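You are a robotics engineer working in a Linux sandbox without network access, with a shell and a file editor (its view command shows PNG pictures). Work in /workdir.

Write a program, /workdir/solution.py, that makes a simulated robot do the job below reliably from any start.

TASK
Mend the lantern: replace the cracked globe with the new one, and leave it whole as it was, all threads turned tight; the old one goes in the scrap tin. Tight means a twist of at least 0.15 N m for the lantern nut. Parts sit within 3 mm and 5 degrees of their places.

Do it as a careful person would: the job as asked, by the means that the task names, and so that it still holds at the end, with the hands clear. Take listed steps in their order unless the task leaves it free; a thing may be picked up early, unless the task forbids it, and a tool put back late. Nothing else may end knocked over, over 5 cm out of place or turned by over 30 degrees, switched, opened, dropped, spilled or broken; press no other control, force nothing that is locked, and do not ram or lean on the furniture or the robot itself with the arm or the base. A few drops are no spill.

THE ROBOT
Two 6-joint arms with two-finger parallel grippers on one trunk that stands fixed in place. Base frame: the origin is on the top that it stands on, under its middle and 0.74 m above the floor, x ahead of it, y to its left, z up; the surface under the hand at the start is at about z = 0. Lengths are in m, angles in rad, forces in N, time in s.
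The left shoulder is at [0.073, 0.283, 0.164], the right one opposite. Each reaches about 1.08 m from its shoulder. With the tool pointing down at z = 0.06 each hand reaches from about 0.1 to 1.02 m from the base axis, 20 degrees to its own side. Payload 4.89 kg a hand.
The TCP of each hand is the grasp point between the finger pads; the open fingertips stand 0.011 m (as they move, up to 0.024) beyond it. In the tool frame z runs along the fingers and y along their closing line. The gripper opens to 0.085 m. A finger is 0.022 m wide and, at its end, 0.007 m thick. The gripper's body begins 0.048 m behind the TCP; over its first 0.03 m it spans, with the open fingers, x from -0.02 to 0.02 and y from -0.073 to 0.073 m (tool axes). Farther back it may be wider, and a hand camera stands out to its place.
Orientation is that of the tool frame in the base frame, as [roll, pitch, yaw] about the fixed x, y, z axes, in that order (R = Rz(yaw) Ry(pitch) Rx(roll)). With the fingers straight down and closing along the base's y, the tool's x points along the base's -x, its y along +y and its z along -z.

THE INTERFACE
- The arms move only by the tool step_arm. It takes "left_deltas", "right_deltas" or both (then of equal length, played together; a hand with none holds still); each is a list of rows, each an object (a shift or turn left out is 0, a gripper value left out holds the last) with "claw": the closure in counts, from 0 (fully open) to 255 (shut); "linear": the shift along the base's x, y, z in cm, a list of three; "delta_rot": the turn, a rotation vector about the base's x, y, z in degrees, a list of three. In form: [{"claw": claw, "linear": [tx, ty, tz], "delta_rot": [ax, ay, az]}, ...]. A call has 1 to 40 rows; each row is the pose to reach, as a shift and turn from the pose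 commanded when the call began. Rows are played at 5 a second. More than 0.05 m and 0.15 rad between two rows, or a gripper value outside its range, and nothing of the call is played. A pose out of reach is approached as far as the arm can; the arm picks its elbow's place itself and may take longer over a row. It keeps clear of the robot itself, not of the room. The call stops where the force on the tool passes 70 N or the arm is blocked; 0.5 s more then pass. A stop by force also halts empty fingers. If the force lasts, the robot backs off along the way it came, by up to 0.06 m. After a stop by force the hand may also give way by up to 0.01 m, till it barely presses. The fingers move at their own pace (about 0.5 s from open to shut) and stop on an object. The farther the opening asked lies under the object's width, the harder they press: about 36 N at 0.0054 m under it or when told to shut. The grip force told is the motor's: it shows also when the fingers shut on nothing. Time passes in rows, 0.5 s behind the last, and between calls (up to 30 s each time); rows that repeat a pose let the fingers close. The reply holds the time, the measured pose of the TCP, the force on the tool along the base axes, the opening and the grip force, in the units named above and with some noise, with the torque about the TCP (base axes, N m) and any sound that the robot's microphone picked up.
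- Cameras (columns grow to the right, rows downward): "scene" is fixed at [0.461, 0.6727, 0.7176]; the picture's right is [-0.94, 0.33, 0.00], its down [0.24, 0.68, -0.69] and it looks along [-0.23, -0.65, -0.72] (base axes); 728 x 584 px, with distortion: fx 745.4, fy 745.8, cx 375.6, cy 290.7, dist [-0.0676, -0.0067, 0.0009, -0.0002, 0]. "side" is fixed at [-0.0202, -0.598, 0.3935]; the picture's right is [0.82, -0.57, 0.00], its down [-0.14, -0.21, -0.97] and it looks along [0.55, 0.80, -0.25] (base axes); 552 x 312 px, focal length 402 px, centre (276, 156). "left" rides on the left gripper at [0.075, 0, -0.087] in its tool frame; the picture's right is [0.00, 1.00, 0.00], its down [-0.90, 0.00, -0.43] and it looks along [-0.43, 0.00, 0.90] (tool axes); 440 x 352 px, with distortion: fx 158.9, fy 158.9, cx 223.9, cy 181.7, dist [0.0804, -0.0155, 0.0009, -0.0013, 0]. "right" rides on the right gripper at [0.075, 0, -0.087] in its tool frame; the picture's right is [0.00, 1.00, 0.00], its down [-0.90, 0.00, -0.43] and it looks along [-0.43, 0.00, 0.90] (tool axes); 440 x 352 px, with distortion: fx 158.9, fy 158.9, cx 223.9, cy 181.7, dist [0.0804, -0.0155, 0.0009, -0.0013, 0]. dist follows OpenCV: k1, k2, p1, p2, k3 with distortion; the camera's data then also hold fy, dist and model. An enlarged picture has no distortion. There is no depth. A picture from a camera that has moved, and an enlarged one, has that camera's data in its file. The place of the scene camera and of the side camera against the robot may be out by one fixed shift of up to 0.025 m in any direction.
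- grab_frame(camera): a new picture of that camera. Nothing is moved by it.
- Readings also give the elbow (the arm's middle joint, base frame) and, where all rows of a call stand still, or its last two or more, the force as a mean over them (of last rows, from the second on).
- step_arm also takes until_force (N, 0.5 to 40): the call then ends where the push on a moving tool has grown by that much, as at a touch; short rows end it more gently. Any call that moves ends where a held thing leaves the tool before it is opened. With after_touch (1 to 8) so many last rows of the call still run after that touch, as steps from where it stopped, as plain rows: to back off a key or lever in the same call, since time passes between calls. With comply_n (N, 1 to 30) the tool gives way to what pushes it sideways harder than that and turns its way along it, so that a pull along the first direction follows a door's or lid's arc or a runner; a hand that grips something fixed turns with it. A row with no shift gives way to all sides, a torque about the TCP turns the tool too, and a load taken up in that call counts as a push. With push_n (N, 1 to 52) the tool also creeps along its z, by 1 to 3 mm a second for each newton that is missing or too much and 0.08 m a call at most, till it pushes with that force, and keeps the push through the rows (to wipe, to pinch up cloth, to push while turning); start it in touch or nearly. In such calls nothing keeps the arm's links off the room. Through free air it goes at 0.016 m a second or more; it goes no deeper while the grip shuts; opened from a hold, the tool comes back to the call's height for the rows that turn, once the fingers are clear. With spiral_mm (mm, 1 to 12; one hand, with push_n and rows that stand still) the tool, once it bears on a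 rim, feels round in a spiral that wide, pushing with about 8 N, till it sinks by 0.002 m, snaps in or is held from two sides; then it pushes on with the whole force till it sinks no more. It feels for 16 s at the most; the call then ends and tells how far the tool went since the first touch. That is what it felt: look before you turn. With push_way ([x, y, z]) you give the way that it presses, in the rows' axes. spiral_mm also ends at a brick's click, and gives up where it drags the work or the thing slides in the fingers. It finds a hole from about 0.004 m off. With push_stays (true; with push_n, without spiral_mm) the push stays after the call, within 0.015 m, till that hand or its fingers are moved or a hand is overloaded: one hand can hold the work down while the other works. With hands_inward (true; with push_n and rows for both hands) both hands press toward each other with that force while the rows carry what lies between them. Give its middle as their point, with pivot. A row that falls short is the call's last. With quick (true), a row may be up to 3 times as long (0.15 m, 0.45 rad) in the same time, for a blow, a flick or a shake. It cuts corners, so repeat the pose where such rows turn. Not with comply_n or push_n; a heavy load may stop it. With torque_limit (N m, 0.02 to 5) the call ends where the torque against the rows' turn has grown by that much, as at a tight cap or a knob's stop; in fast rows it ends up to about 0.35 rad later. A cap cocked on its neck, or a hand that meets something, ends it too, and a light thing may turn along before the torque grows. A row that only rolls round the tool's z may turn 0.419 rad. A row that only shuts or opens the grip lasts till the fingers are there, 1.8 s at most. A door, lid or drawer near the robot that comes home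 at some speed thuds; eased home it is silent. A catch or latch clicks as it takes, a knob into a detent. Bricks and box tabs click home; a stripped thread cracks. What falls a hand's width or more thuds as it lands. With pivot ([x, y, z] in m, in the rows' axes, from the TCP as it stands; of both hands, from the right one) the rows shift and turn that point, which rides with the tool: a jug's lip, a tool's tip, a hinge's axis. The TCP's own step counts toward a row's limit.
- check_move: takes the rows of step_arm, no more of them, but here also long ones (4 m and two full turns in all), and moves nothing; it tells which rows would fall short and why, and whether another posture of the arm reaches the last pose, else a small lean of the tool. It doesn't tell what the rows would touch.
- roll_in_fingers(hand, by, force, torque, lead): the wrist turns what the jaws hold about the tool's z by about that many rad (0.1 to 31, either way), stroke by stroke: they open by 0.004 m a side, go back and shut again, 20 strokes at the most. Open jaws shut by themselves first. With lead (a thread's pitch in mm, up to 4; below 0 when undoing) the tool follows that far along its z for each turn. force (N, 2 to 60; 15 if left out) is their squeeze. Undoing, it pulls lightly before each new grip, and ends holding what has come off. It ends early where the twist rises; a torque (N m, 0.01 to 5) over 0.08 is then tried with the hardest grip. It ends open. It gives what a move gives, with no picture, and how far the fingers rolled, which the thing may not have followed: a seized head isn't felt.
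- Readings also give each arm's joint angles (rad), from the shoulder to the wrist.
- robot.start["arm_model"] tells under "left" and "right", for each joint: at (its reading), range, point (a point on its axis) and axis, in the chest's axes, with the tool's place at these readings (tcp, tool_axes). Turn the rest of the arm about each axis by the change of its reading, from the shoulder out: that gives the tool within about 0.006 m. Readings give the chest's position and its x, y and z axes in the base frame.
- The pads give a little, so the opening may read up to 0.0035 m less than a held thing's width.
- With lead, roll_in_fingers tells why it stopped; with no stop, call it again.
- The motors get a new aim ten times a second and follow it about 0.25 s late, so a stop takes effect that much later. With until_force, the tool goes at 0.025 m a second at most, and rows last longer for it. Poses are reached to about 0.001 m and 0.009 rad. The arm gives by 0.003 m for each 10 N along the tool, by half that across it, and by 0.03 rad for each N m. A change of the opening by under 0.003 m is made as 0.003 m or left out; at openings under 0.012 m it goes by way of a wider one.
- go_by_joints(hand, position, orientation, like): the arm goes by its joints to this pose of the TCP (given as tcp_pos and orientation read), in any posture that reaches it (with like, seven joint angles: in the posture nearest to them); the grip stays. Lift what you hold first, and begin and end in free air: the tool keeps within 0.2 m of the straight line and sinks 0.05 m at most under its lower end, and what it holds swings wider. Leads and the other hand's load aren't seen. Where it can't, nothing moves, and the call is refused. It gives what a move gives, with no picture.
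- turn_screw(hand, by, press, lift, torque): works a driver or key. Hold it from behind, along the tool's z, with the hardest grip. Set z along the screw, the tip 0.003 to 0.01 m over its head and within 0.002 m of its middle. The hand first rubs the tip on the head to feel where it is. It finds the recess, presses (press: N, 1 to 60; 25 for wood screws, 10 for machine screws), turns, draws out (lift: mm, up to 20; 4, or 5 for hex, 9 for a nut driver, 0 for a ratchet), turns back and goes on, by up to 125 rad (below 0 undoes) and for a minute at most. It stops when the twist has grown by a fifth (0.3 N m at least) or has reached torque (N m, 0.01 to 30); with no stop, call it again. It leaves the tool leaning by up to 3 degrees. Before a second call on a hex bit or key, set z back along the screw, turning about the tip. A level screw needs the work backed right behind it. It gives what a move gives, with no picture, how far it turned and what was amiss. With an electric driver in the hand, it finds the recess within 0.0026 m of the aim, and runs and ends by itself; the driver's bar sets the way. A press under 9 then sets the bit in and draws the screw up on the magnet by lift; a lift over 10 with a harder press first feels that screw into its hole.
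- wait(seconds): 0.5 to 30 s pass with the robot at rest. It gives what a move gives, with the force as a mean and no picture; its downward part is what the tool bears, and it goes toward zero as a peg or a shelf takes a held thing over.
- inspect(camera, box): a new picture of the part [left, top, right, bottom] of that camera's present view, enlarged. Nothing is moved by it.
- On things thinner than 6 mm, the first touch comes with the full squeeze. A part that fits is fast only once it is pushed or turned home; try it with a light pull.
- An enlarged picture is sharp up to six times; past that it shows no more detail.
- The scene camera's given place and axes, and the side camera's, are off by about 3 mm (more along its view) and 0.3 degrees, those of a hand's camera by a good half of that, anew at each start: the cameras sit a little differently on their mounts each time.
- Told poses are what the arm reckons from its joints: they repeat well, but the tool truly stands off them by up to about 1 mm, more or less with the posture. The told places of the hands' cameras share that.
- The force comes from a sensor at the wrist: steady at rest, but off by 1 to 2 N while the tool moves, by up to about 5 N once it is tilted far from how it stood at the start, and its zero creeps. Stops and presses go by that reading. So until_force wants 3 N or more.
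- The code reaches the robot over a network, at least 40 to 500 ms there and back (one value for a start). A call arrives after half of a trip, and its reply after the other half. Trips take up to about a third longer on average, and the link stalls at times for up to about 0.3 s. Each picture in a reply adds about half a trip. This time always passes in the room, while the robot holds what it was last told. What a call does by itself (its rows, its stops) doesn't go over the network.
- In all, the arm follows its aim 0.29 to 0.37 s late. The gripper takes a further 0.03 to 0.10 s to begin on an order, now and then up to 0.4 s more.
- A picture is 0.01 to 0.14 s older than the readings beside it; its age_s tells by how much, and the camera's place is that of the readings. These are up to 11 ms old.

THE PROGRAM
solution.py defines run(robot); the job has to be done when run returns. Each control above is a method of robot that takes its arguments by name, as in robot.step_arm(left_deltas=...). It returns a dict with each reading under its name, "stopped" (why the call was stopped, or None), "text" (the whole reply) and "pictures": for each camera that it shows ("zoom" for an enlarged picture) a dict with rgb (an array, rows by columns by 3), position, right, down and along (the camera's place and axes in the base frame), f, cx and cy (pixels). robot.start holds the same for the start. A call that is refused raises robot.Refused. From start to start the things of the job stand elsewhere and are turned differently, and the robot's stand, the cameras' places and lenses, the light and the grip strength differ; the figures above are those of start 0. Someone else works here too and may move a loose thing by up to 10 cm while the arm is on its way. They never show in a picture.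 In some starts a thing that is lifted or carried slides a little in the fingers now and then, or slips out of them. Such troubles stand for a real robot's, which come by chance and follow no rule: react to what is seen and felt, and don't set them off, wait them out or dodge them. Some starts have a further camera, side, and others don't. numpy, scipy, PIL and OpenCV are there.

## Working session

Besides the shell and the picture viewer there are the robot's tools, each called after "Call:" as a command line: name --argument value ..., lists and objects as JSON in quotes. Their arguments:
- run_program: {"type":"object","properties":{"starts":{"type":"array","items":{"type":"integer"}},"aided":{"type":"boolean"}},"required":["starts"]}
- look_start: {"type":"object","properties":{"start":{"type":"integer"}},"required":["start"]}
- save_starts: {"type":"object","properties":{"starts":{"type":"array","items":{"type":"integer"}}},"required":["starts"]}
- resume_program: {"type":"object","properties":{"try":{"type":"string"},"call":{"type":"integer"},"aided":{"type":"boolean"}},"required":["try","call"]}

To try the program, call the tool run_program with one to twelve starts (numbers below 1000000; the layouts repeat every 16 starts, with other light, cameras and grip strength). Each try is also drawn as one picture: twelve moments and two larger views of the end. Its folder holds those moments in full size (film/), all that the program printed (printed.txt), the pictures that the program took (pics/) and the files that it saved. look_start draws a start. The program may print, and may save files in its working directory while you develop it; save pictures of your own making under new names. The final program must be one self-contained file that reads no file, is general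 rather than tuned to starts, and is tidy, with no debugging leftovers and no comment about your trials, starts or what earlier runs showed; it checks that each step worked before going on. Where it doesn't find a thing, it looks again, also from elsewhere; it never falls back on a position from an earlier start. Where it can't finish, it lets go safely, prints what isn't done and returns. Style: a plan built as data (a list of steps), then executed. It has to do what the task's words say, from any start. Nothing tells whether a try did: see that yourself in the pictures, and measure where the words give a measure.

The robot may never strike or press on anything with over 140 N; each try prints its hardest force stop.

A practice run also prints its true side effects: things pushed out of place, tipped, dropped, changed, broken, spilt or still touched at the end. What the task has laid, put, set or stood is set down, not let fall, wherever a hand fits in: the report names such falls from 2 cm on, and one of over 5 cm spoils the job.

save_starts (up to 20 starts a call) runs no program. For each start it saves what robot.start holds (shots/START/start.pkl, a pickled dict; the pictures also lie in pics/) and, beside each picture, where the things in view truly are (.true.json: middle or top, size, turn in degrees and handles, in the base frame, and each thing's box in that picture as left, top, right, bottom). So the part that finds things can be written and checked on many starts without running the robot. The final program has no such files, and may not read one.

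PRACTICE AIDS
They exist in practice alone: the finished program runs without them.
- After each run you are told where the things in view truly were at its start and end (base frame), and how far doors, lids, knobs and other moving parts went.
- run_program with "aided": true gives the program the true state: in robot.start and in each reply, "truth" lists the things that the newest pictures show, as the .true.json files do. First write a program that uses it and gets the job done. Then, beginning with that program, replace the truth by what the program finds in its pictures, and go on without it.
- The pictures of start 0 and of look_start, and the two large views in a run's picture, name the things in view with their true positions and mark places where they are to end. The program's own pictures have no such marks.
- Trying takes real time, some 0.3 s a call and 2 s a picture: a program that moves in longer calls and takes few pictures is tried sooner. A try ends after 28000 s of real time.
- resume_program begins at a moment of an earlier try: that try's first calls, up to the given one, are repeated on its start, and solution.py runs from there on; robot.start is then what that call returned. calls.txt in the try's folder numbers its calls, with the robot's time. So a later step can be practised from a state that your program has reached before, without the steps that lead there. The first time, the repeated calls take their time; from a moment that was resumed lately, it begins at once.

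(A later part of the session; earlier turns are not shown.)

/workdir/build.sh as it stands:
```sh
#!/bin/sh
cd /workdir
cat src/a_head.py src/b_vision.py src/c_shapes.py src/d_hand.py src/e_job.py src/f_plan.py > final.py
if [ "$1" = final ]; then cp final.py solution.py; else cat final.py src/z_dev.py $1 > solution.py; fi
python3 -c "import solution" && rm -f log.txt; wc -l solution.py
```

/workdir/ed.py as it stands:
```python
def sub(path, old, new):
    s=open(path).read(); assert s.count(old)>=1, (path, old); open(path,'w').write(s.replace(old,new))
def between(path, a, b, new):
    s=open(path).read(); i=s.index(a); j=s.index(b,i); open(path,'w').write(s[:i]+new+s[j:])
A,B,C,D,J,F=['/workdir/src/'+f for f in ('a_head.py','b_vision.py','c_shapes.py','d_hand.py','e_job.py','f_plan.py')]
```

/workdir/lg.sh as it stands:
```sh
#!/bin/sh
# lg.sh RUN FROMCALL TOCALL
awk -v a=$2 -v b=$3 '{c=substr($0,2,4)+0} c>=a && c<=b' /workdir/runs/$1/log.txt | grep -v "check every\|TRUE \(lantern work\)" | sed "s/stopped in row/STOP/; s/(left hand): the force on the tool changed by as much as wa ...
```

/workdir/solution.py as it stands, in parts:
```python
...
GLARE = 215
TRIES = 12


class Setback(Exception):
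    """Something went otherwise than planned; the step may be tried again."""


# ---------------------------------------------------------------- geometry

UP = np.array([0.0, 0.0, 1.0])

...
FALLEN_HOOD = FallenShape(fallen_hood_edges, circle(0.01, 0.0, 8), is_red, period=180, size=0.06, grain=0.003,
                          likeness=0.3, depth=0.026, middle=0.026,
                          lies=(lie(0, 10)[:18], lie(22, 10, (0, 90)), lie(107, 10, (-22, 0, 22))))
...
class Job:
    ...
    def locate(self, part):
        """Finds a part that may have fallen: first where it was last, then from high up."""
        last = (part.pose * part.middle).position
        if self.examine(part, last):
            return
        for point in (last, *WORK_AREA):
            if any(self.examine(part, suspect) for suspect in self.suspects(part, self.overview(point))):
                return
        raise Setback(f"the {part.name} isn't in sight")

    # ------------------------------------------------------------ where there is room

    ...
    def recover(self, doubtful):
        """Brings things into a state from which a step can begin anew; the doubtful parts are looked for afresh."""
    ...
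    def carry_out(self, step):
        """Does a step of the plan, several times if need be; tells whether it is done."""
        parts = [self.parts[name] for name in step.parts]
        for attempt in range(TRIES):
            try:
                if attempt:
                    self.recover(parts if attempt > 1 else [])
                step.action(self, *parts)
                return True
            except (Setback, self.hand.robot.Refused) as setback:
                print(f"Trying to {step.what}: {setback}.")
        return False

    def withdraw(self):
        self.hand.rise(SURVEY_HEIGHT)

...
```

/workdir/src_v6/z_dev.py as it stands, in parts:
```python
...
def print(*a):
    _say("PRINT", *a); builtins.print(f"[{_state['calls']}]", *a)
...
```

View /workdir/runs/027_start6/film.png

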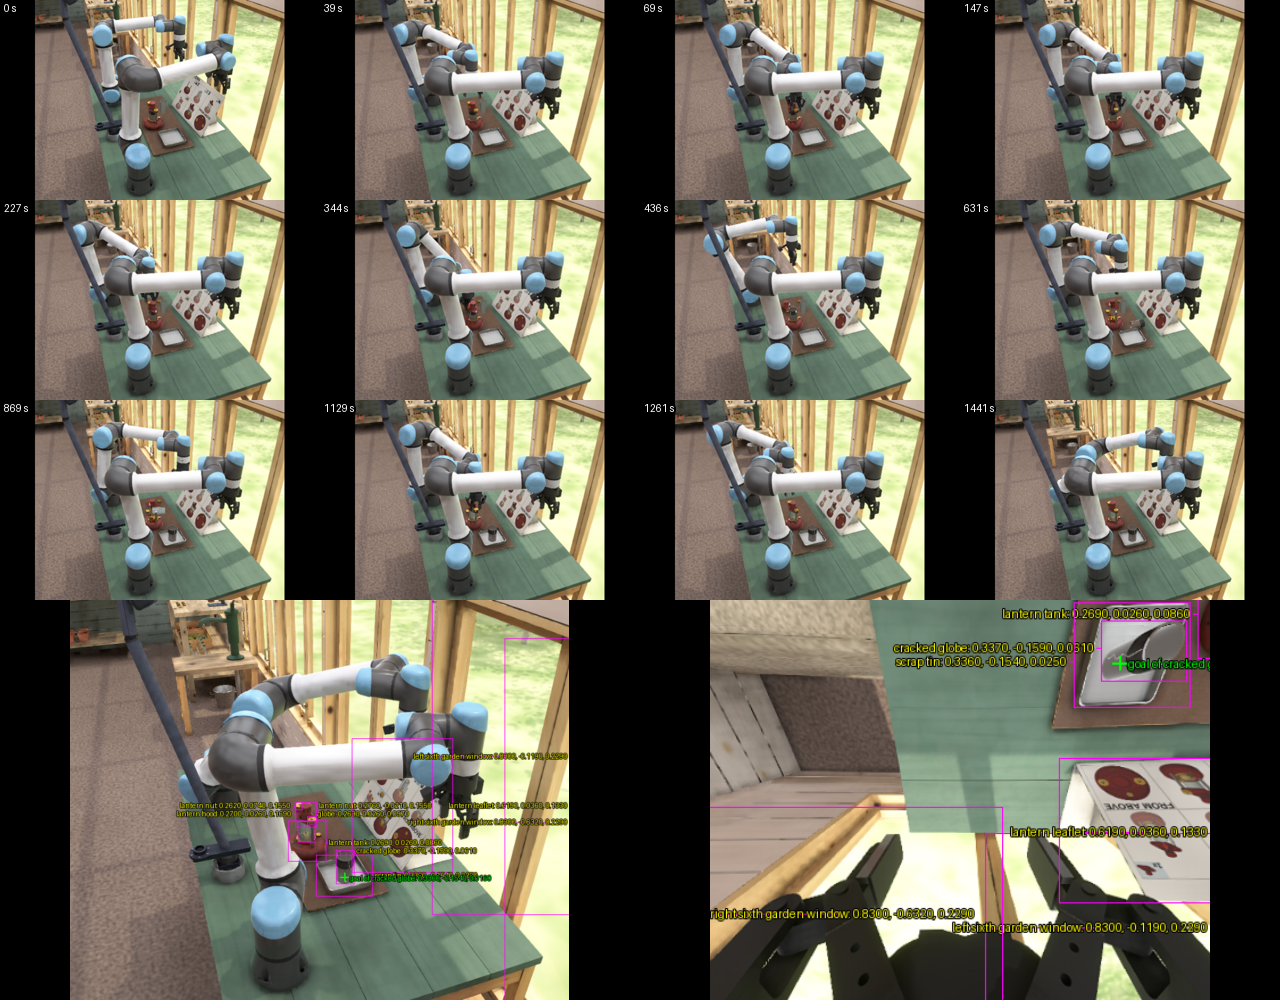

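```bash
cd /workdir && ls runs/027_start6/film && python3 - <<'EOF'
from PIL import Image
import glob
fs=sorted(glob.glob('runs/027_start6/film/*.png'))[:12]
ims=[Image.open(f).convert('RGB') for f in fs]
print(ims[0].size)
w,h=ims[0].size
box=(int(w*.5),int(h*.35),int(w*.82),int(h*.75))
sel=[5,6,7,8,9,11]
cs=[ims[i].crop(box).resize((420,420)) for i in sel]
m=Image.new('RGB',(1260,840))
for k,c in enumerate(cs): m.paste(c,(k%3*420,k//3*420))
m.save('pics/leaf.png'); print([fs[i] for i in sel])
EOF
./lg.sh 027_start6 245 252 | grep -v TRUE;  ./lg.sh 027_start6 334 385 | grep -v "TRUE\|picture\|how_it" | cut -c1-150
```

```text
00_0s.png
01_39s.png
02_69s.png
03_147s.png
04_227s.png
05_344s.png
06_436s.png
07_631s.png
08_869s.png
09_1129s.png
10_1261s.png
11_1441s.png
(640, 400)
['runs/027_start6/film/05_344s.png', 'runs/027_start6/film/06_436s.png', 'runs/027_start6/film/07_631s.png', 'runs/027_start6/film/08_869s.png', 'runs/027_start6/film/09_1129s.png', 'runs/027_start6/film/11_1441s.png']
[ 245 647.9] roomiest cracked globe [..] -> ([ 0.4105 -0.0488 0.0469] y4.8 t30.0) 
[ 246 652.6] arm 2 [0.5533, 0.0488, 0.3201] yaw -29.2 F [0.2, -0.3, 0.3] Mz 0.01 w 0.0851 g 0.1 
[ 247 655.0] arm 8 [0.4081, -0.0313, 0.255] yaw 4.7 tilt 30 F [0.7, -0.1, -1.0] Mz -0.08 w 0.0851 g 0.1 
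[ 248 663.0] arm 37 uf [0.4082, -0.0323, 0.0771] yaw 4.6 tilt 30 F [0.5, 0.4, -0.7] Mz -0.06 w 0.0851 g 0.1 
[ 249 665.4] arm 8 uf [0.4113, -0.0492, 0.0466] yaw 4.6 tilt 30 F [0.4, 0.6, -0.6] Mz -0.06 w 0.0851 g 0.0 
[ 250 666.9] arm 2 [0.4116, -0.0493, 0.0476] yaw 4.6 tilt 30 F [-0.6, 0.6, 1.7] Mz -0.07 w 0.0522 g 18.9 
[ 251 669.8] arm 11 uf [0.4113, -0.0492, 0.0647] yaw 4.6 tilt 30 F [0.3, 0.1, -2.3] Mz -0.09 w 0.0522 g 19.1 
[ 252 673.3] arm 14 [0.4116, -0.0494, 0.2547] yaw 4.6 tilt 30 F [0.5, 0.1, -1.8] Mz -0.07 w 0.0522 g 19.0 
[ 252 673.3] gather cracked globe -> None 
[ 252 673.3] regain cracked globe -> None 
[ 252 673.3] check_grip -> None ([ 0.0446 0. -0.014 ] y87.6 t93.1)
[ 334 826.3] arm 8 [0.3529, 0.1349, 0.2553] yaw -89.7 F [0.5, 0.6, -1.4] Mz 0.02 w 0.0525 g 19.4 
[ 335 826.3] spot first nut . -> True ([0.3925 0.2739 0.028 ] y-49.0 t0.0) [0.89, 0.89, 0.86]
[ 335 826.3] spot second nut . -> True ([0.273 0.1744 0.028 ] y37.0 t0.0) [0.89, 0.88, 0.87]
[ 335 826.3] spot hood . -> True ([0.3295 0.2503 0.016 ] y128.0 t0.0) [0.88, 0.88, 0.88]
[ 336 830.1] arm 14 [0.3532, 0.1346, 0.2996] yaw -0.2 F [0.2, 0.4, -0.9] Mz 0.01 w 0.0525 g 19.0 
[ 337 832.5] arm 8 [0.3535, 0.1346, 0.2996] yaw 10.2 tilt 48 F [0.1, 1.3, -1.7] Mz -0.13 w 0.0522 g 18.1 
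[ 338 840.0] arm 38 uf [0.3532, 0.1342, 0.1371] yaw 10.1 tilt 48 F [0.3, 0.7, -1.3] Mz -0.08 w 0.0522 g 18.3 
[ 338 840.0] TOPPLE new globe 48.68010855270678
[ 339 841.3] arm 2 [0.3532, 0.1342, 0.1371] yaw 10.1 tilt 48 F [0.4, 0.8, -0.2] Mz -0.08 w 0.0738 g 0.0 
[ 341 852.4] arm 34 uf [0.3532, 0.1344, 0.3002] yaw 10.3 tilt 49 F [0.4, 0.6, -0.8] Mz -0.11 w 0.0738 g 0.1 
[ 342 854.7] arm 8 [0.3525, 0.1349, 0.3] yaw 0.1 F [0.6, 0.2, -0.3] Mz 0.01 w 0.0738 g 0.0 
[ 343 856.0] arm 2 [0.3526, 0.1349, 0.3] yaw 0.1 F [0.3, 0.6, -0.3] Mz 0.02 w 0.05 g 0.0 
[ 343 856.0] PRINT Trying to seat the new globe: (test) the thing left the tool.
[ 344 856.9] arm 1 [0.3526, 0.1349, 0.3] yaw 0.1 F [0.7, 0.5, 0.3] Mz 0.03 w 0.05 g 0.0 
[ 345 858.0] RARM 2 [0.5004, -0.4499, 0.3802] yaw -0.2 F [0.3, -0.7, -0.7] Mz 0.0 w 0.0851 g 0.1 
[ 346 859.2] arm 2 [0.3526, 0.1349, 0.2999] yaw 0.1 F [0.4, 0.8, 0.2] Mz 0.03 w 0.0619 g 0.0 
[ 347 864.0] arm 20 [0.3344, 0.0951, 0.3197] yaw -132.6 F [0.5, 0.0, -0.3] Mz 0.0 w 0.0619 g 0.0 
[ 349 866.2] arm 7 [0.2161, 0.2031, 0.32] yaw -132.6 F [0.7, -0.2, 0.0] Mz 0.02 w 0.0619 g 0.1 
[ 351 869.5] arm 12 [0.4509, -0.0135, 0.3194] yaw -132.6 F [0.5, 0.5, 0.1] Mz 0.01 w 0.0619 g 0.1 
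[ 352 869.5] examine new globe [0.3838 0.1508 0.057 ] -> None 
[ 353 877.6] arm 20 [0.385, 0.1507, 0.3795] yaw -0.1 F [0.6, -0.1, 0.1] Mz 0.02 w 0.0619 g 0.1 
[ 354 877.6] suspects new globe . -> [[0.34, 0.126, 0.04], [0.275, 0.029, 0.078], [0.198, 0.387, 0.039], [0.331, -0.017, 0.168], [0.315, -0.096, 0.028
[ 355 901.3] arm 19 [0.2977, 0.0648, 0.3198] yaw -125.5 F [0.8, 0.3, 0.0] Mz 0.0 w 0.0619 g 0.0 
[ 357 903.5] arm 7 [0.1675, 0.1574, 0.3195] yaw -125.4 F [0.6, 0.4, 0.5] Mz 0.01 w 0.0619 g 0.1 
[ 359 906.8] arm 12 [0.4275, -0.0284, 0.3199] yaw -125.4 F [0.6, -0.1, 0.2] Mz 0.01 w 0.0619 g 0.1 
[ 360 906.8] examine new globe [0.3402 0.126 0.0396] -> True 
[ 360 906.8] locate new globe -> None 
[ 361 906.8] roomiest new globe [..] -> ([0.3441 0.1413 0.0505] y-20.4 t15.0) 
[ 362 911.5] arm 2 [0.4273, -0.0283, 0.3198] yaw -125.4 F [0.2, 0.1, 0.2] Mz 0.01 w 0.0847 g 0.1 
[ 363 915.5] arm 17 [0.3471, 0.1498, 0.2547] yaw -20.4 tilt 15 F [0.5, -0.2, -0.4] Mz -0.04 w 0.0847 g 0.0 
[ 364 923.5] arm 36 uf [0.3464, 0.15, 0.0845] yaw -20.4 tilt 15 F [0.1, 0.4, 0.1] Mz 0.01 w 0.0847 g 0.1 
[ 365 926.0] arm 9 uf [0.3445, 0.141, 0.0506] yaw -20.4 tilt 15 F [0.6, -0.1, -0.1] Mz -0.03 w 0.0847 g 0.1 
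[ 366 927.2] arm 2 [0.3441, 0.141, 0.0511] yaw -20.4 tilt 15 F [-0.1, 0.3, 1.0] Mz 0.01 w 0.0536 g 18.5 
[ 367 930.0] arm 10 uf [0.3448, 0.1406, 0.0684] yaw -20.4 tilt 15 F [0.1, 0.0, -1.7] Mz -0.05 w 0.0536 g 18.8 
[ 368 933.5] arm 14 [0.3443, 0.1407, 0.2551] yaw -20.4 tilt 15 F [0.3, 0.2, -1.8] Mz -0.03 w 0.0536 g 18.3 
[ 368 933.5] gather new globe -> None 
[ 368 933.5] regain new globe -> None 
[ 368 933.5] check_grip -> None ([ 0.0456 0. -0.0144] y87.8 t93.5)
[ 369 935.8] arm 8 [0.401, 0.1993, 0.4202] yaw -65.1 F [0.4, 0.0, -1.5] Mz -0.01 w 0.0536 g 18.5 
[ 370 937.9] arm 7 [0.3835, 0.0354, 0.4075] yaw -65.1 tilt 37 F [0.2, 0.5, -1.7] Mz -0.09 w 0.0536 g 17.7 
[ 370 937.9] check_grip -> None ([ 0.0456 0. -0.0144] y87.8 t93.5)
[ 371 939.2] RARM 2 [0.5004, -0.45, 0.3801] yaw -0.2 F [0.4, -0.7, -0.7] Mz 0.0 w 0.0703 g 0.0 
[ 372 942.1] RARM 11 [0.4003, -0.1994, 0.4203] yaw 25.0 F [0.5, -1.1, -0.4] Mz 0.0 w 0.0703 g 0.0 
[ 373 944.8] RARM 10 [0.4276, -0.06, 0.4648] yaw 25.0 tilt 56 F [-0.7, -3.6, -0.1] Mz -0.27 w 0.0703 g 0.0 
[ 374 949.1] RARM 18 uf [0.3994, 0.0011, 0.4197] yaw 25.0 tilt 56 F [-1.1, -3.2, -0.5] Mz -0.28 w 0.0703 g 0.0 
[ 375 950.6] RARM 2 [0.3998, 0.0, 0.4197] yaw 25.0 tilt 56 F [-0.9, -4.4, -0.5] Mz -0.34 w 0.0525 g 16.9 
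[ 376 951.9] arm 2 [0.3843, 0.0356, 0.4079] yaw -65.0 tilt 37 F [-0.3, 0.5, -0.7] Mz -0.04 w 0.0655 g 0.0 
[ 377 954.6] arm 10 [0.3631, 0.0792, 0.471] yaw -64.9 tilt 37 F [0.1, 0.4, -1.4] Mz -0.06 w 0.0655 g 0.0 
[ 378 956.7] arm 7 [0.4003, 0.199, 0.4203] yaw -65.0 F [0.2, -0.1, 0.4] Mz 0.01 w 0.0655 g 0.0 
[ 379 959.6] arm 11 [0.5005, 0.4496, 0.38] yaw -0.2 F [0.1, -0.2, 0.2] Mz 0.01 w 0.0655 g 0.1 
[ 380 962.3] RARM 10 [0.4271, -0.0596, 0.4646] yaw 25.1 tilt 56 F [-0.5, -3.1, -1.7] Mz -0.23 w 0.0525 g 17.1 
[ 381 965.0] RARM 10 [0.401, -0.1995, 0.4203] yaw 24.9 F [0.7, -0.6, -1.7] Mz 0.0 w 0.0522 g 16.5 
[ 381 965.0] hand_over -> None 
[ 382 965.0] parking_pose new globe -> ([0.3525 0.1351 0.0953] y-90.0 t0.1) 
[ 383 969.4] RARM 18 [0.3522, 0.1353, 0.2554] yaw -90.1 F [0.0, -1.1, -1.8] Mz 0.0 w 0.0522 g 16.5 
[ 384 969.4] spot first nut . -> True ([0.3942 0.2731 0.028 ] y-48.8 t0.0) [0.87, 0.86, 0.81]
[ 384 969.4] spot second nut . -> True ([0.2749 0.1737 0.028 ] y37.3 t0.0) [0.85, 0.8, 0.8]
[ 384 969.4] spot hood . -> True ([0.3312 0.2494 0.016 ] y127.9 t0.0) [0.87, 0.87, 0.87]
[ 385 969.4] check_grip -> None ([0.0028 0.0001 0.0009] y32.5 t2.8)
```

View /workdir/pics/leaf.png

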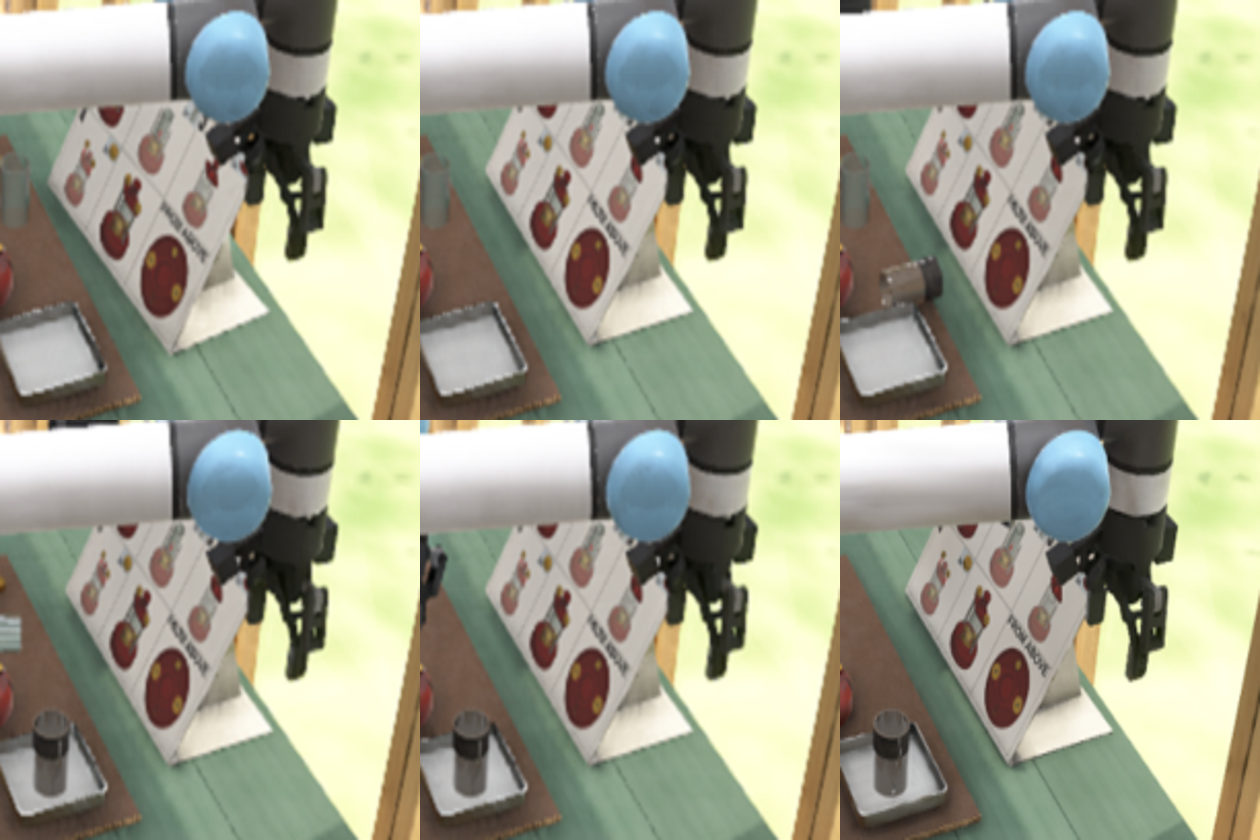

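```bash
cd /workdir && python3 - <<'EOF'
from ed import *
sub(A,'''TRIES = 12
''','''TRIES = 12              # for each step ...
SEARCHES = 2            # ... and how many of them may be vain searches of the whole table
''')
sub(A,'''    """Something went otherwise than planned; the step may be tried again."""
''','''    """Something went otherwise than planned; the step may be tried again."""


class Missing(Setback):
    """A part has been looked for everywhere in vain."""
''')
sub(J,'''                return
        raise Setback(f"the {part.name} isn't in sight")
''','''                return
        raise Missing(f"the {part.name} isn't in sight")
''')
between(J,'''        parts = [self.parts[name] for name in step.parts]''','''    def withdraw(self):''','''        parts, setbacks = [self.parts[name] for name in step.parts], []
        while len(setbacks) < TRIES and sum(isinstance(setback, Missing) for setback in setbacks) < SEARCHES:
            try:
                if setbacks:
                    self.recover(parts if len(setbacks) > 1 else [])
                step.action(self, *parts)
                return True
            except (Setback, self.hand.robot.Refused) as setback:
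                print(f"Trying to {step.what}: {setback}.")
                setbacks.append(setback)
        return False

''')
sub(C,"likeness=0.3, depth=0.026","likeness=0.32, depth=0.026")
EOF
./build.sh final && grep -n "Missing" solution.py && awk 'length > 120' solution.py
```

```text
1552 solution.py
43:class Missing(Setback):
934:        raise Missing(f"the {part.name} isn't in sight")
1488:        while len(setbacks) < TRIES and sum(isinstance(setback, Missing) for setback in setbacks) < SEARCHES:
```

Call:
run_program --starts '[200,201,202,203,204]'

```text
start 200: the program ran to its end; ended at 881 s after 425 calls; force stops 0; side effects: none; picture: runs/028_start200/film.png
truly, at the start (base frame, m): lantern tank middle [0.385, 0.051, 0.086], turned -110.0 degrees; globe middle [0.455, 0.203, 0.057], turned 18.0 degrees; lantern hood middle [0.385, 0.051, 0.17], turned -110.0 degrees; lantern nut middle [0.401, 0.097, 0.155], turned -110.0 degrees; lantern nut middle [0.369, 0.006, 0.155], turned -110.0 degrees; cracked globe middle [0.385, 0.051, 0.097], turned -110.0 degrees; scrap tin top [0.384, -0.208, 0.016], turned -90.0 degrees; right fifth garden window middle [0.88, 0.418, 0.229], turned to 0.0 degrees (shut 0.0, open 70.0); lantern leaflet middle [0.626, -0.003, 0.133], turned -93.0 degrees; scrap tin middle [0.384, -0.208, 0.025], turned -90.0 degrees; lantern work board middle [0.362, 0.002, 0.006], turned -90.0 degrees
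truly, at the end (base frame, m): lantern tank middle [0.385, 0.052, 0.086], turned -111.0 degrees; globe middle [0.385, 0.051, 0.097], turned -47.0 degrees; lantern hood middle [0.385, 0.051, 0.169], turned -111.0 degrees; lantern nut middle [0.402, 0.096, 0.155], turned -119.0 degrees; lantern nut middle [0.368, 0.007, 0.155], turned 154.0 degrees; cracked globe middle [0.384, -0.209, 0.061], turned -44.0 degrees; scrap tin top [0.384, -0.208, 0.016], turned -90.0 degrees; scrap tin middle [0.384, -0.208, 0.025], turned -90.0 degrees; lantern leaflet middle [0.626, -0.003, 0.133], turned -93.0 degrees; left sixth garden window middle [0.88, -0.168, 0.229], turned to 0.0 degrees (shut 0.0, open 70.0); lantern work board middle [0.362, 0.002, 0.006], turned -90.0 degrees
truly, parts that move: right fifth garden window turns from 0 (shut) to 70 (open) degrees: 0 at the start, 0 to 0 on the way, 0 at the end; left sixth garden window turns from 0 (shut) to 70 (open) degrees: 0 at the start, 0 to 0 on the way, 0 at the end
The first nut took a twist of 0.30 N m.
The second nut took a twist of 0.26 N m.
The lantern is mended.

start 201: the program ran to its end; ended at 987 s after 435 calls; force stops 0; side effects: none; picture: runs/028_start201/film.png
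truly, at the start (base frame, m): lantern tank middle [0.28, 0.09, 0.086], turned -75.0 degrees; globe middle [0.418, 0.149, 0.057], turned -121.0 degrees; lantern hood middle [0.28, 0.09, 0.17], turned -75.0 degrees; lantern nut middle [0.268, 0.137, 0.155], turned -75.0 degrees; lantern nut middle [0.293, 0.044, 0.155], turned -75.0 degrees; cracked globe middle [0.28, 0.09, 0.097], turned -75.0 degrees; scrap tin top [0.335, -0.12, 0.016], turned -89.0 degrees; left sixth garden window middle [0.83, -0.118, 0.229], turned to 0.0 degrees (shut 0.0, open 70.0); lantern leaflet middle [0.595, 0.075, 0.133], turned -82.0 degrees; scrap tin middle [0.335, -0.12, 0.025], turned -89.0 degrees; right fifth garden window middle [0.83, 0.468, 0.229], turned to 0.0 degrees (shut 0.0, open 70.0); lantern work board middle [0.31, 0.089, 0.006], turned -89.0 degrees
truly, at the end (base frame, m): lantern tank middle [0.28, 0.091, 0.086], turned -75.0 degrees; globe middle [0.281, 0.09, 0.097], turned -151.0 degrees; lantern hood middle [0.281, 0.09, 0.169], turned -75.0 degrees; lantern nut middle [0.268, 0.137, 0.155], turned -123.0 degrees; lantern nut middle [0.292, 0.045, 0.155], turned -46.0 degrees; cracked globe middle [0.335, -0.121, 0.061], turned -45.0 degrees; scrap tin top [0.335, -0.12, 0.016], turned -89.0 degrees; left sixth garden window middle [0.83, -0.118, 0.229], turned to 0.0 degrees (shut 0.0, open 70.0); lantern leaflet middle [0.595, 0.075, 0.133], turned -82.0 degrees; scrap tin middle [0.335, -0.12, 0.025], turned -89.0 degrees; right sixth garden window middle [0.83, -0.632, 0.229], turned to 0.0 degrees (shut 0.0, open 70.0)
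truly, parts that move: left sixth garden window turns from 0 (shut) to 70 (open) degrees: 0 at the start, 0 to 0 on the way, 0 at the end; right fifth garden window turns from 0 (shut) to 70 (open) degrees: 0 at the start, 0 to 0 on the way, 0 at the end; right sixth garden window turns from 0 (shut) to 70 (open) degrees: 0 at the start, 0 to 0 on the way, 0 at the end
The first nut took a twist of 0.25 N m.
The second nut took a twist of 0.31 N m.
The lantern is mended.

start 202: the program ran to its end; ended at 1144 s after 449 calls; force stops 0; side effects: none; picture: runs/028_start202/film.png
truly, at the start (base frame, m): lantern tank middle [0.309, 0.091, 0.086], turned -120.0 degrees; globe middle [0.441, 0.058, 0.057], turned -94.0 degrees; lantern hood middle [0.309, 0.091, 0.17], turned -120.0 degrees; lantern nut middle [0.333, 0.133, 0.155], turned -120.0 degrees; lantern nut middle [0.285, 0.049, 0.155], turned -120.0 degrees; cracked globe middle [0.309, 0.091, 0.097], turned -120.0 degrees; scrap tin top [0.375, -0.112, 0.016], turned -90.0 degrees; right fifth garden window middle [0.88, 0.518, 0.229], turned to 0.0 degrees (shut 0.0, open 70.0); lantern leaflet middle [0.625, 0.014, 0.133], turned -90.0 degrees; scrap tin middle [0.375, -0.112, 0.025], turned -90.0 degrees
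truly, at the end (base frame, m): lantern tank middle [0.31, 0.091, 0.086], turned -120.0 degrees; globe middle [0.31, 0.09, 0.097], turned -168.0 degrees; lantern hood middle [0.31, 0.09, 0.169], turned -120.0 degrees; lantern nut middle [0.333, 0.132, 0.155], turned 60.0 degrees; lantern nut middle [0.286, 0.049, 0.155], turned 13.0 degrees; cracked globe middle [0.375, -0.113, 0.061], turned -46.0 degrees; scrap tin top [0.375, -0.112, 0.016], turned -90.0 degrees; lantern leaflet middle [0.625, 0.014, 0.133], turned -90.0 degrees; left sixth garden window middle [0.88, -0.069, 0.229], turned to 0.0 degrees (shut 0.0, open 70.0); scrap tin middle [0.375, -0.112, 0.025], turned -90.0 degrees; right sixth garden window middle [0.88, -0.582, 0.229], turned to 0.0 degrees (shut 0.0, open 70.0)
truly, parts that move: right fifth garden window turns from 0 (shut) to 70 (open) degrees: 0 at the start, 0 to 0 on the way, 0 at the end; right sixth garden window turns from 0 (shut) to 70 (open) degrees: 0 at the start, 0 to 0 on the way, 0 at the end; left sixth garden window turns from 0 (shut) to 70 (open) degrees: 0 at the start, 0 to 0 on the way, 0 at the end
Trying to set the second nut on its rod: stopped in row 9 (left hand): the held thing left the tool.
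The first nut took a twist of 0.30 N m.
The second nut took a twist of 0.29 N m.
The lantern is mended.

start 203: the program ran to its end; ended at 1003 s after 460 calls; force stops 0; side effects: none; picture: runs/028_start203/film.png
truly, at the start (base frame, m): lantern tank middle [0.274, -0.025, 0.086], turned -60.0 degrees; globe middle [0.309, 0.2, 0.057], turned -20.0 degrees; lantern hood middle [0.274, -0.025, 0.17], turned -60.0 degrees; lantern nut middle [0.25, 0.016, 0.155], turned -60.0 degrees; lantern nut middle [0.298, -0.067, 0.155], turned -60.0 degrees; cracked globe middle [0.274, -0.025, 0.097], turned -60.0 degrees; scrap tin top [0.33, -0.24, 0.016], turned -90.0 degrees; left sixth garden window middle [0.83, -0.219, 0.229], turned to 0.0 degrees (shut 0.0, open 70.0); right fifth garden window middle [0.83, 0.368, 0.229], turned to 0.0 degrees (shut 0.0, open 70.0); lantern leaflet middle [0.601, 0.02, 0.133], turned -93.0 degrees; scrap tin middle [0.33, -0.24, 0.025], turned -90.0 degrees
truly, at the end (base frame, m): lantern tank middle [0.273, -0.023, 0.086], turned -61.0 degrees; globe middle [0.273, -0.024, 0.097], turned -35.0 degrees; lantern hood middle [0.273, -0.024, 0.169], turned -61.0 degrees; lantern nut middle [0.25, 0.018, 0.155], turned -102.0 degrees; lantern nut middle [0.297, -0.065, 0.155], turned -31.0 degrees; cracked globe middle [0.327, -0.241, 0.061], turned -45.0 degrees; scrap tin top [0.33, -0.24, 0.016], turned -90.0 degrees; left sixth garden window middle [0.83, -0.219, 0.229], turned to 0.0 degrees (shut 0.0, open 70.0); scrap tin middle [0.33, -0.24, 0.025], turned -90.0 degrees; lantern leaflet middle [0.601, 0.02, 0.133], turned -93.0 degrees; lantern work board middle [0.31, -0.03, 0.006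], turned -90.0 degrees
truly, parts that move: left sixth garden window turns from 0 (shut) to 70 (open) degrees: 0 at the start, 0 to 0 on the way, 0 at the end; right fifth garden window turns from 0 (shut) to 70 (open) degrees: 0 at the start, 0 to 0 on the way, 0 at the end
Trying to set the first nut on its rod: stopped in row 5 (left hand): the held thing left the tool.
The first nut took a twist of 0.26 N m.
The second nut took a twist of 0.27 N m.
The lantern is mended.

start 204: the program ran to its end; ended at 942 s after 422 calls; force stops 0; side effects: none; picture: runs/028_start204/film.png
truly, at the start (base frame, m): lantern tank middle [0.325, 0.197, 0.086], turned -66.0 degrees; globe middle [0.369, 0.339, 0.057], turned 63.0 degrees; lantern hood middle [0.325, 0.197, 0.17], turned -66.0 degrees; lantern nut middle [0.306, 0.241, 0.155], turned -66.0 degrees; lantern nut middle [0.345, 0.153, 0.155], turned -66.0 degrees; cracked globe middle [0.325, 0.197, 0.097], turned -66.0 degrees; scrap tin top [0.374, -0.031, 0.016], turned -92.0 degrees; scrap tin middle [0.374, -0.031, 0.025], turned -92.0 degrees
truly, at the end (base frame, m): lantern tank middle [0.325, 0.198, 0.086], turned -66.0 degrees; globe middle [0.325, 0.198, 0.097], turned 41.0 degrees; lantern hood middle [0.325, 0.198, 0.169], turned -66.0 degrees; lantern nut middle [0.305, 0.242, 0.155], turned 164.0 degrees; lantern nut middle [0.345, 0.154, 0.155], turned 73.0 degrees; cracked globe middle [0.374, -0.031, 0.061], turned -45.0 degrees; scrap tin top [0.374, -0.031, 0.016], turned -92.0 degrees; left sixth garden window middle [0.88, -0.018, 0.229], turned to 0.0 degrees (shut 0.0, open 70.0); lantern leaflet middle [0.644, 0.181, 0.133], turned -94.0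 degrees; scrap tin middle [0.374, -0.031, 0.025], turned -92.0 degrees; right sixth garden window middle [0.88, -0.532, 0.229], turned to 0.0 degrees (shut 0.0, open 70.0)
truly, parts that move: right sixth garden window turns from 0 (shut) to 70 (open) degrees: 0 at the start, 0 to 0 on the way, 0 at the end; left sixth garden window turns from 0 (shut) to 70 (open) degrees: 0 at the start, 0 to 0 on the way, 0 at the end
The first nut took a twist of 0.31 N m.
The second nut took a twist of 0.31 N m.
The lantern is mended.
```

View /workdir/runs/028_start202/film.png

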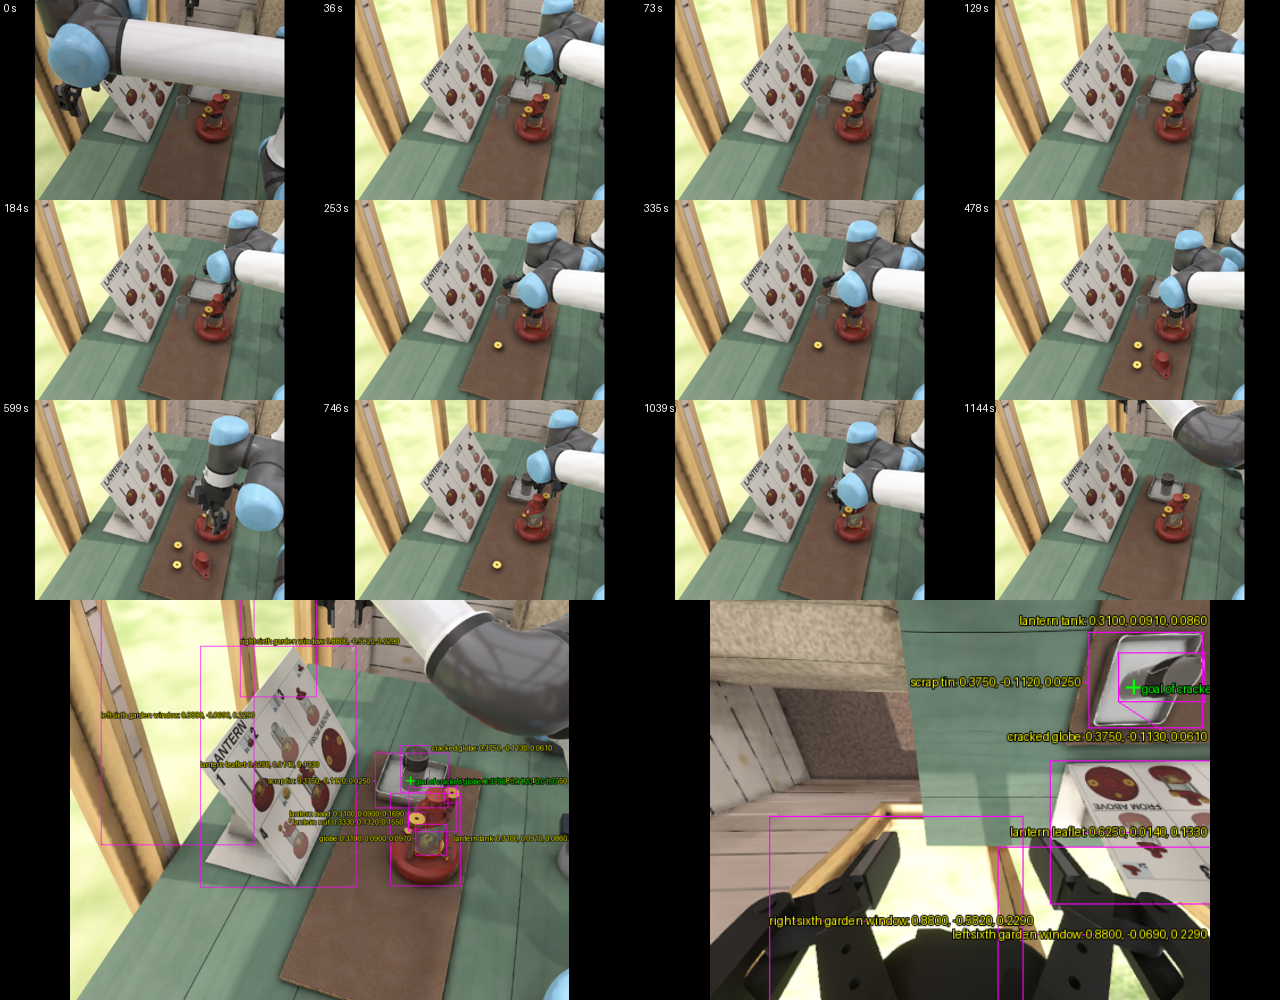

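View /workdir/runs/028_start203/film.png

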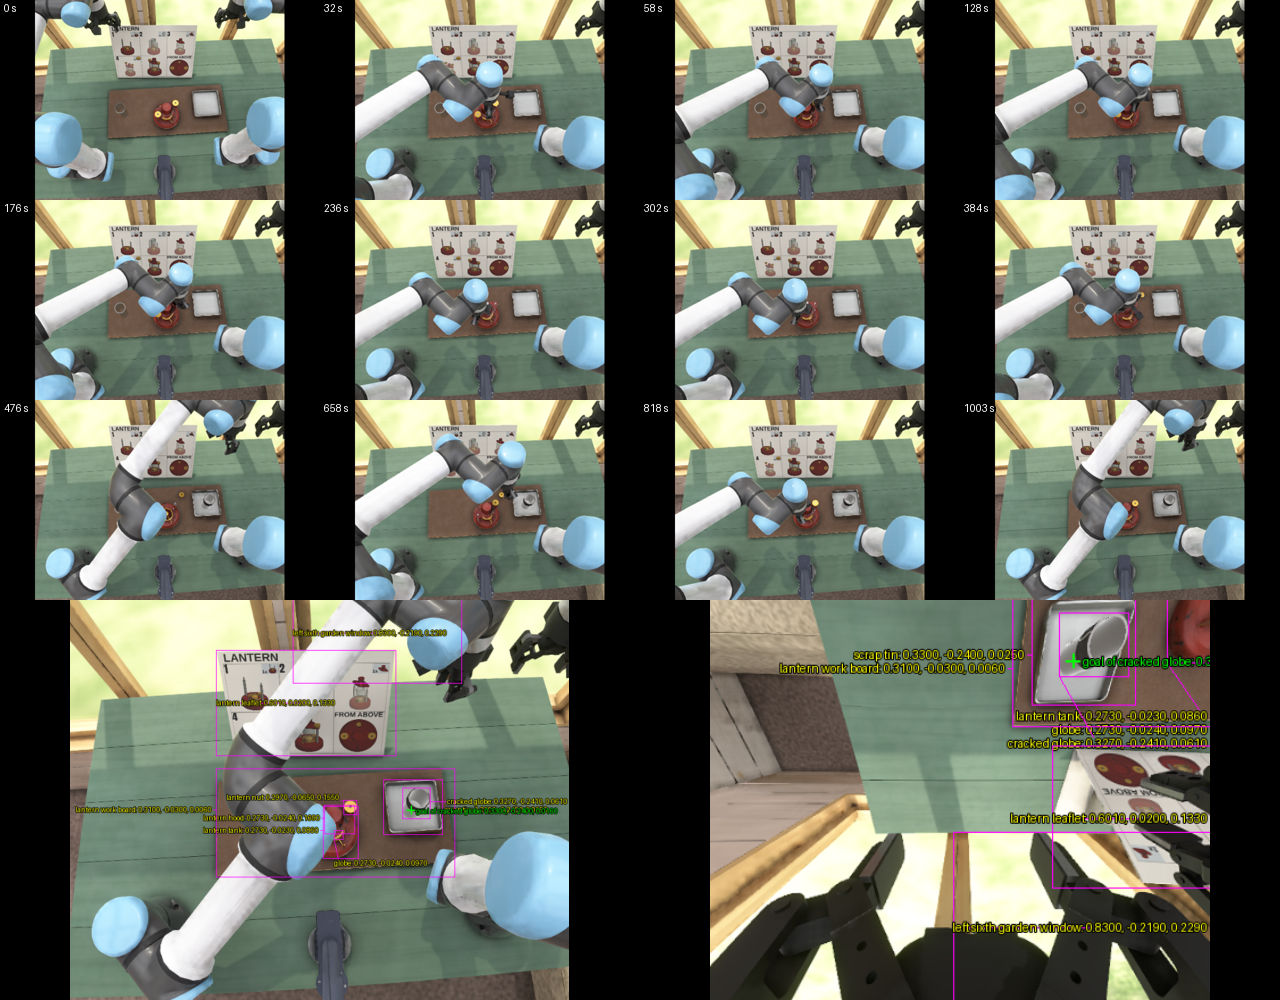

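```bash
cd /workdir && cp solution.py final_028.py && ls runs/028_start202 && ls runs/028_start202/pics | tail -5
```

```text
calls.txt
film
film.png
pics
printed.txt
solution.py
493_zoom.png
495_zoom.json
495_zoom.png
497_zoom.json
497_zoom.png
```

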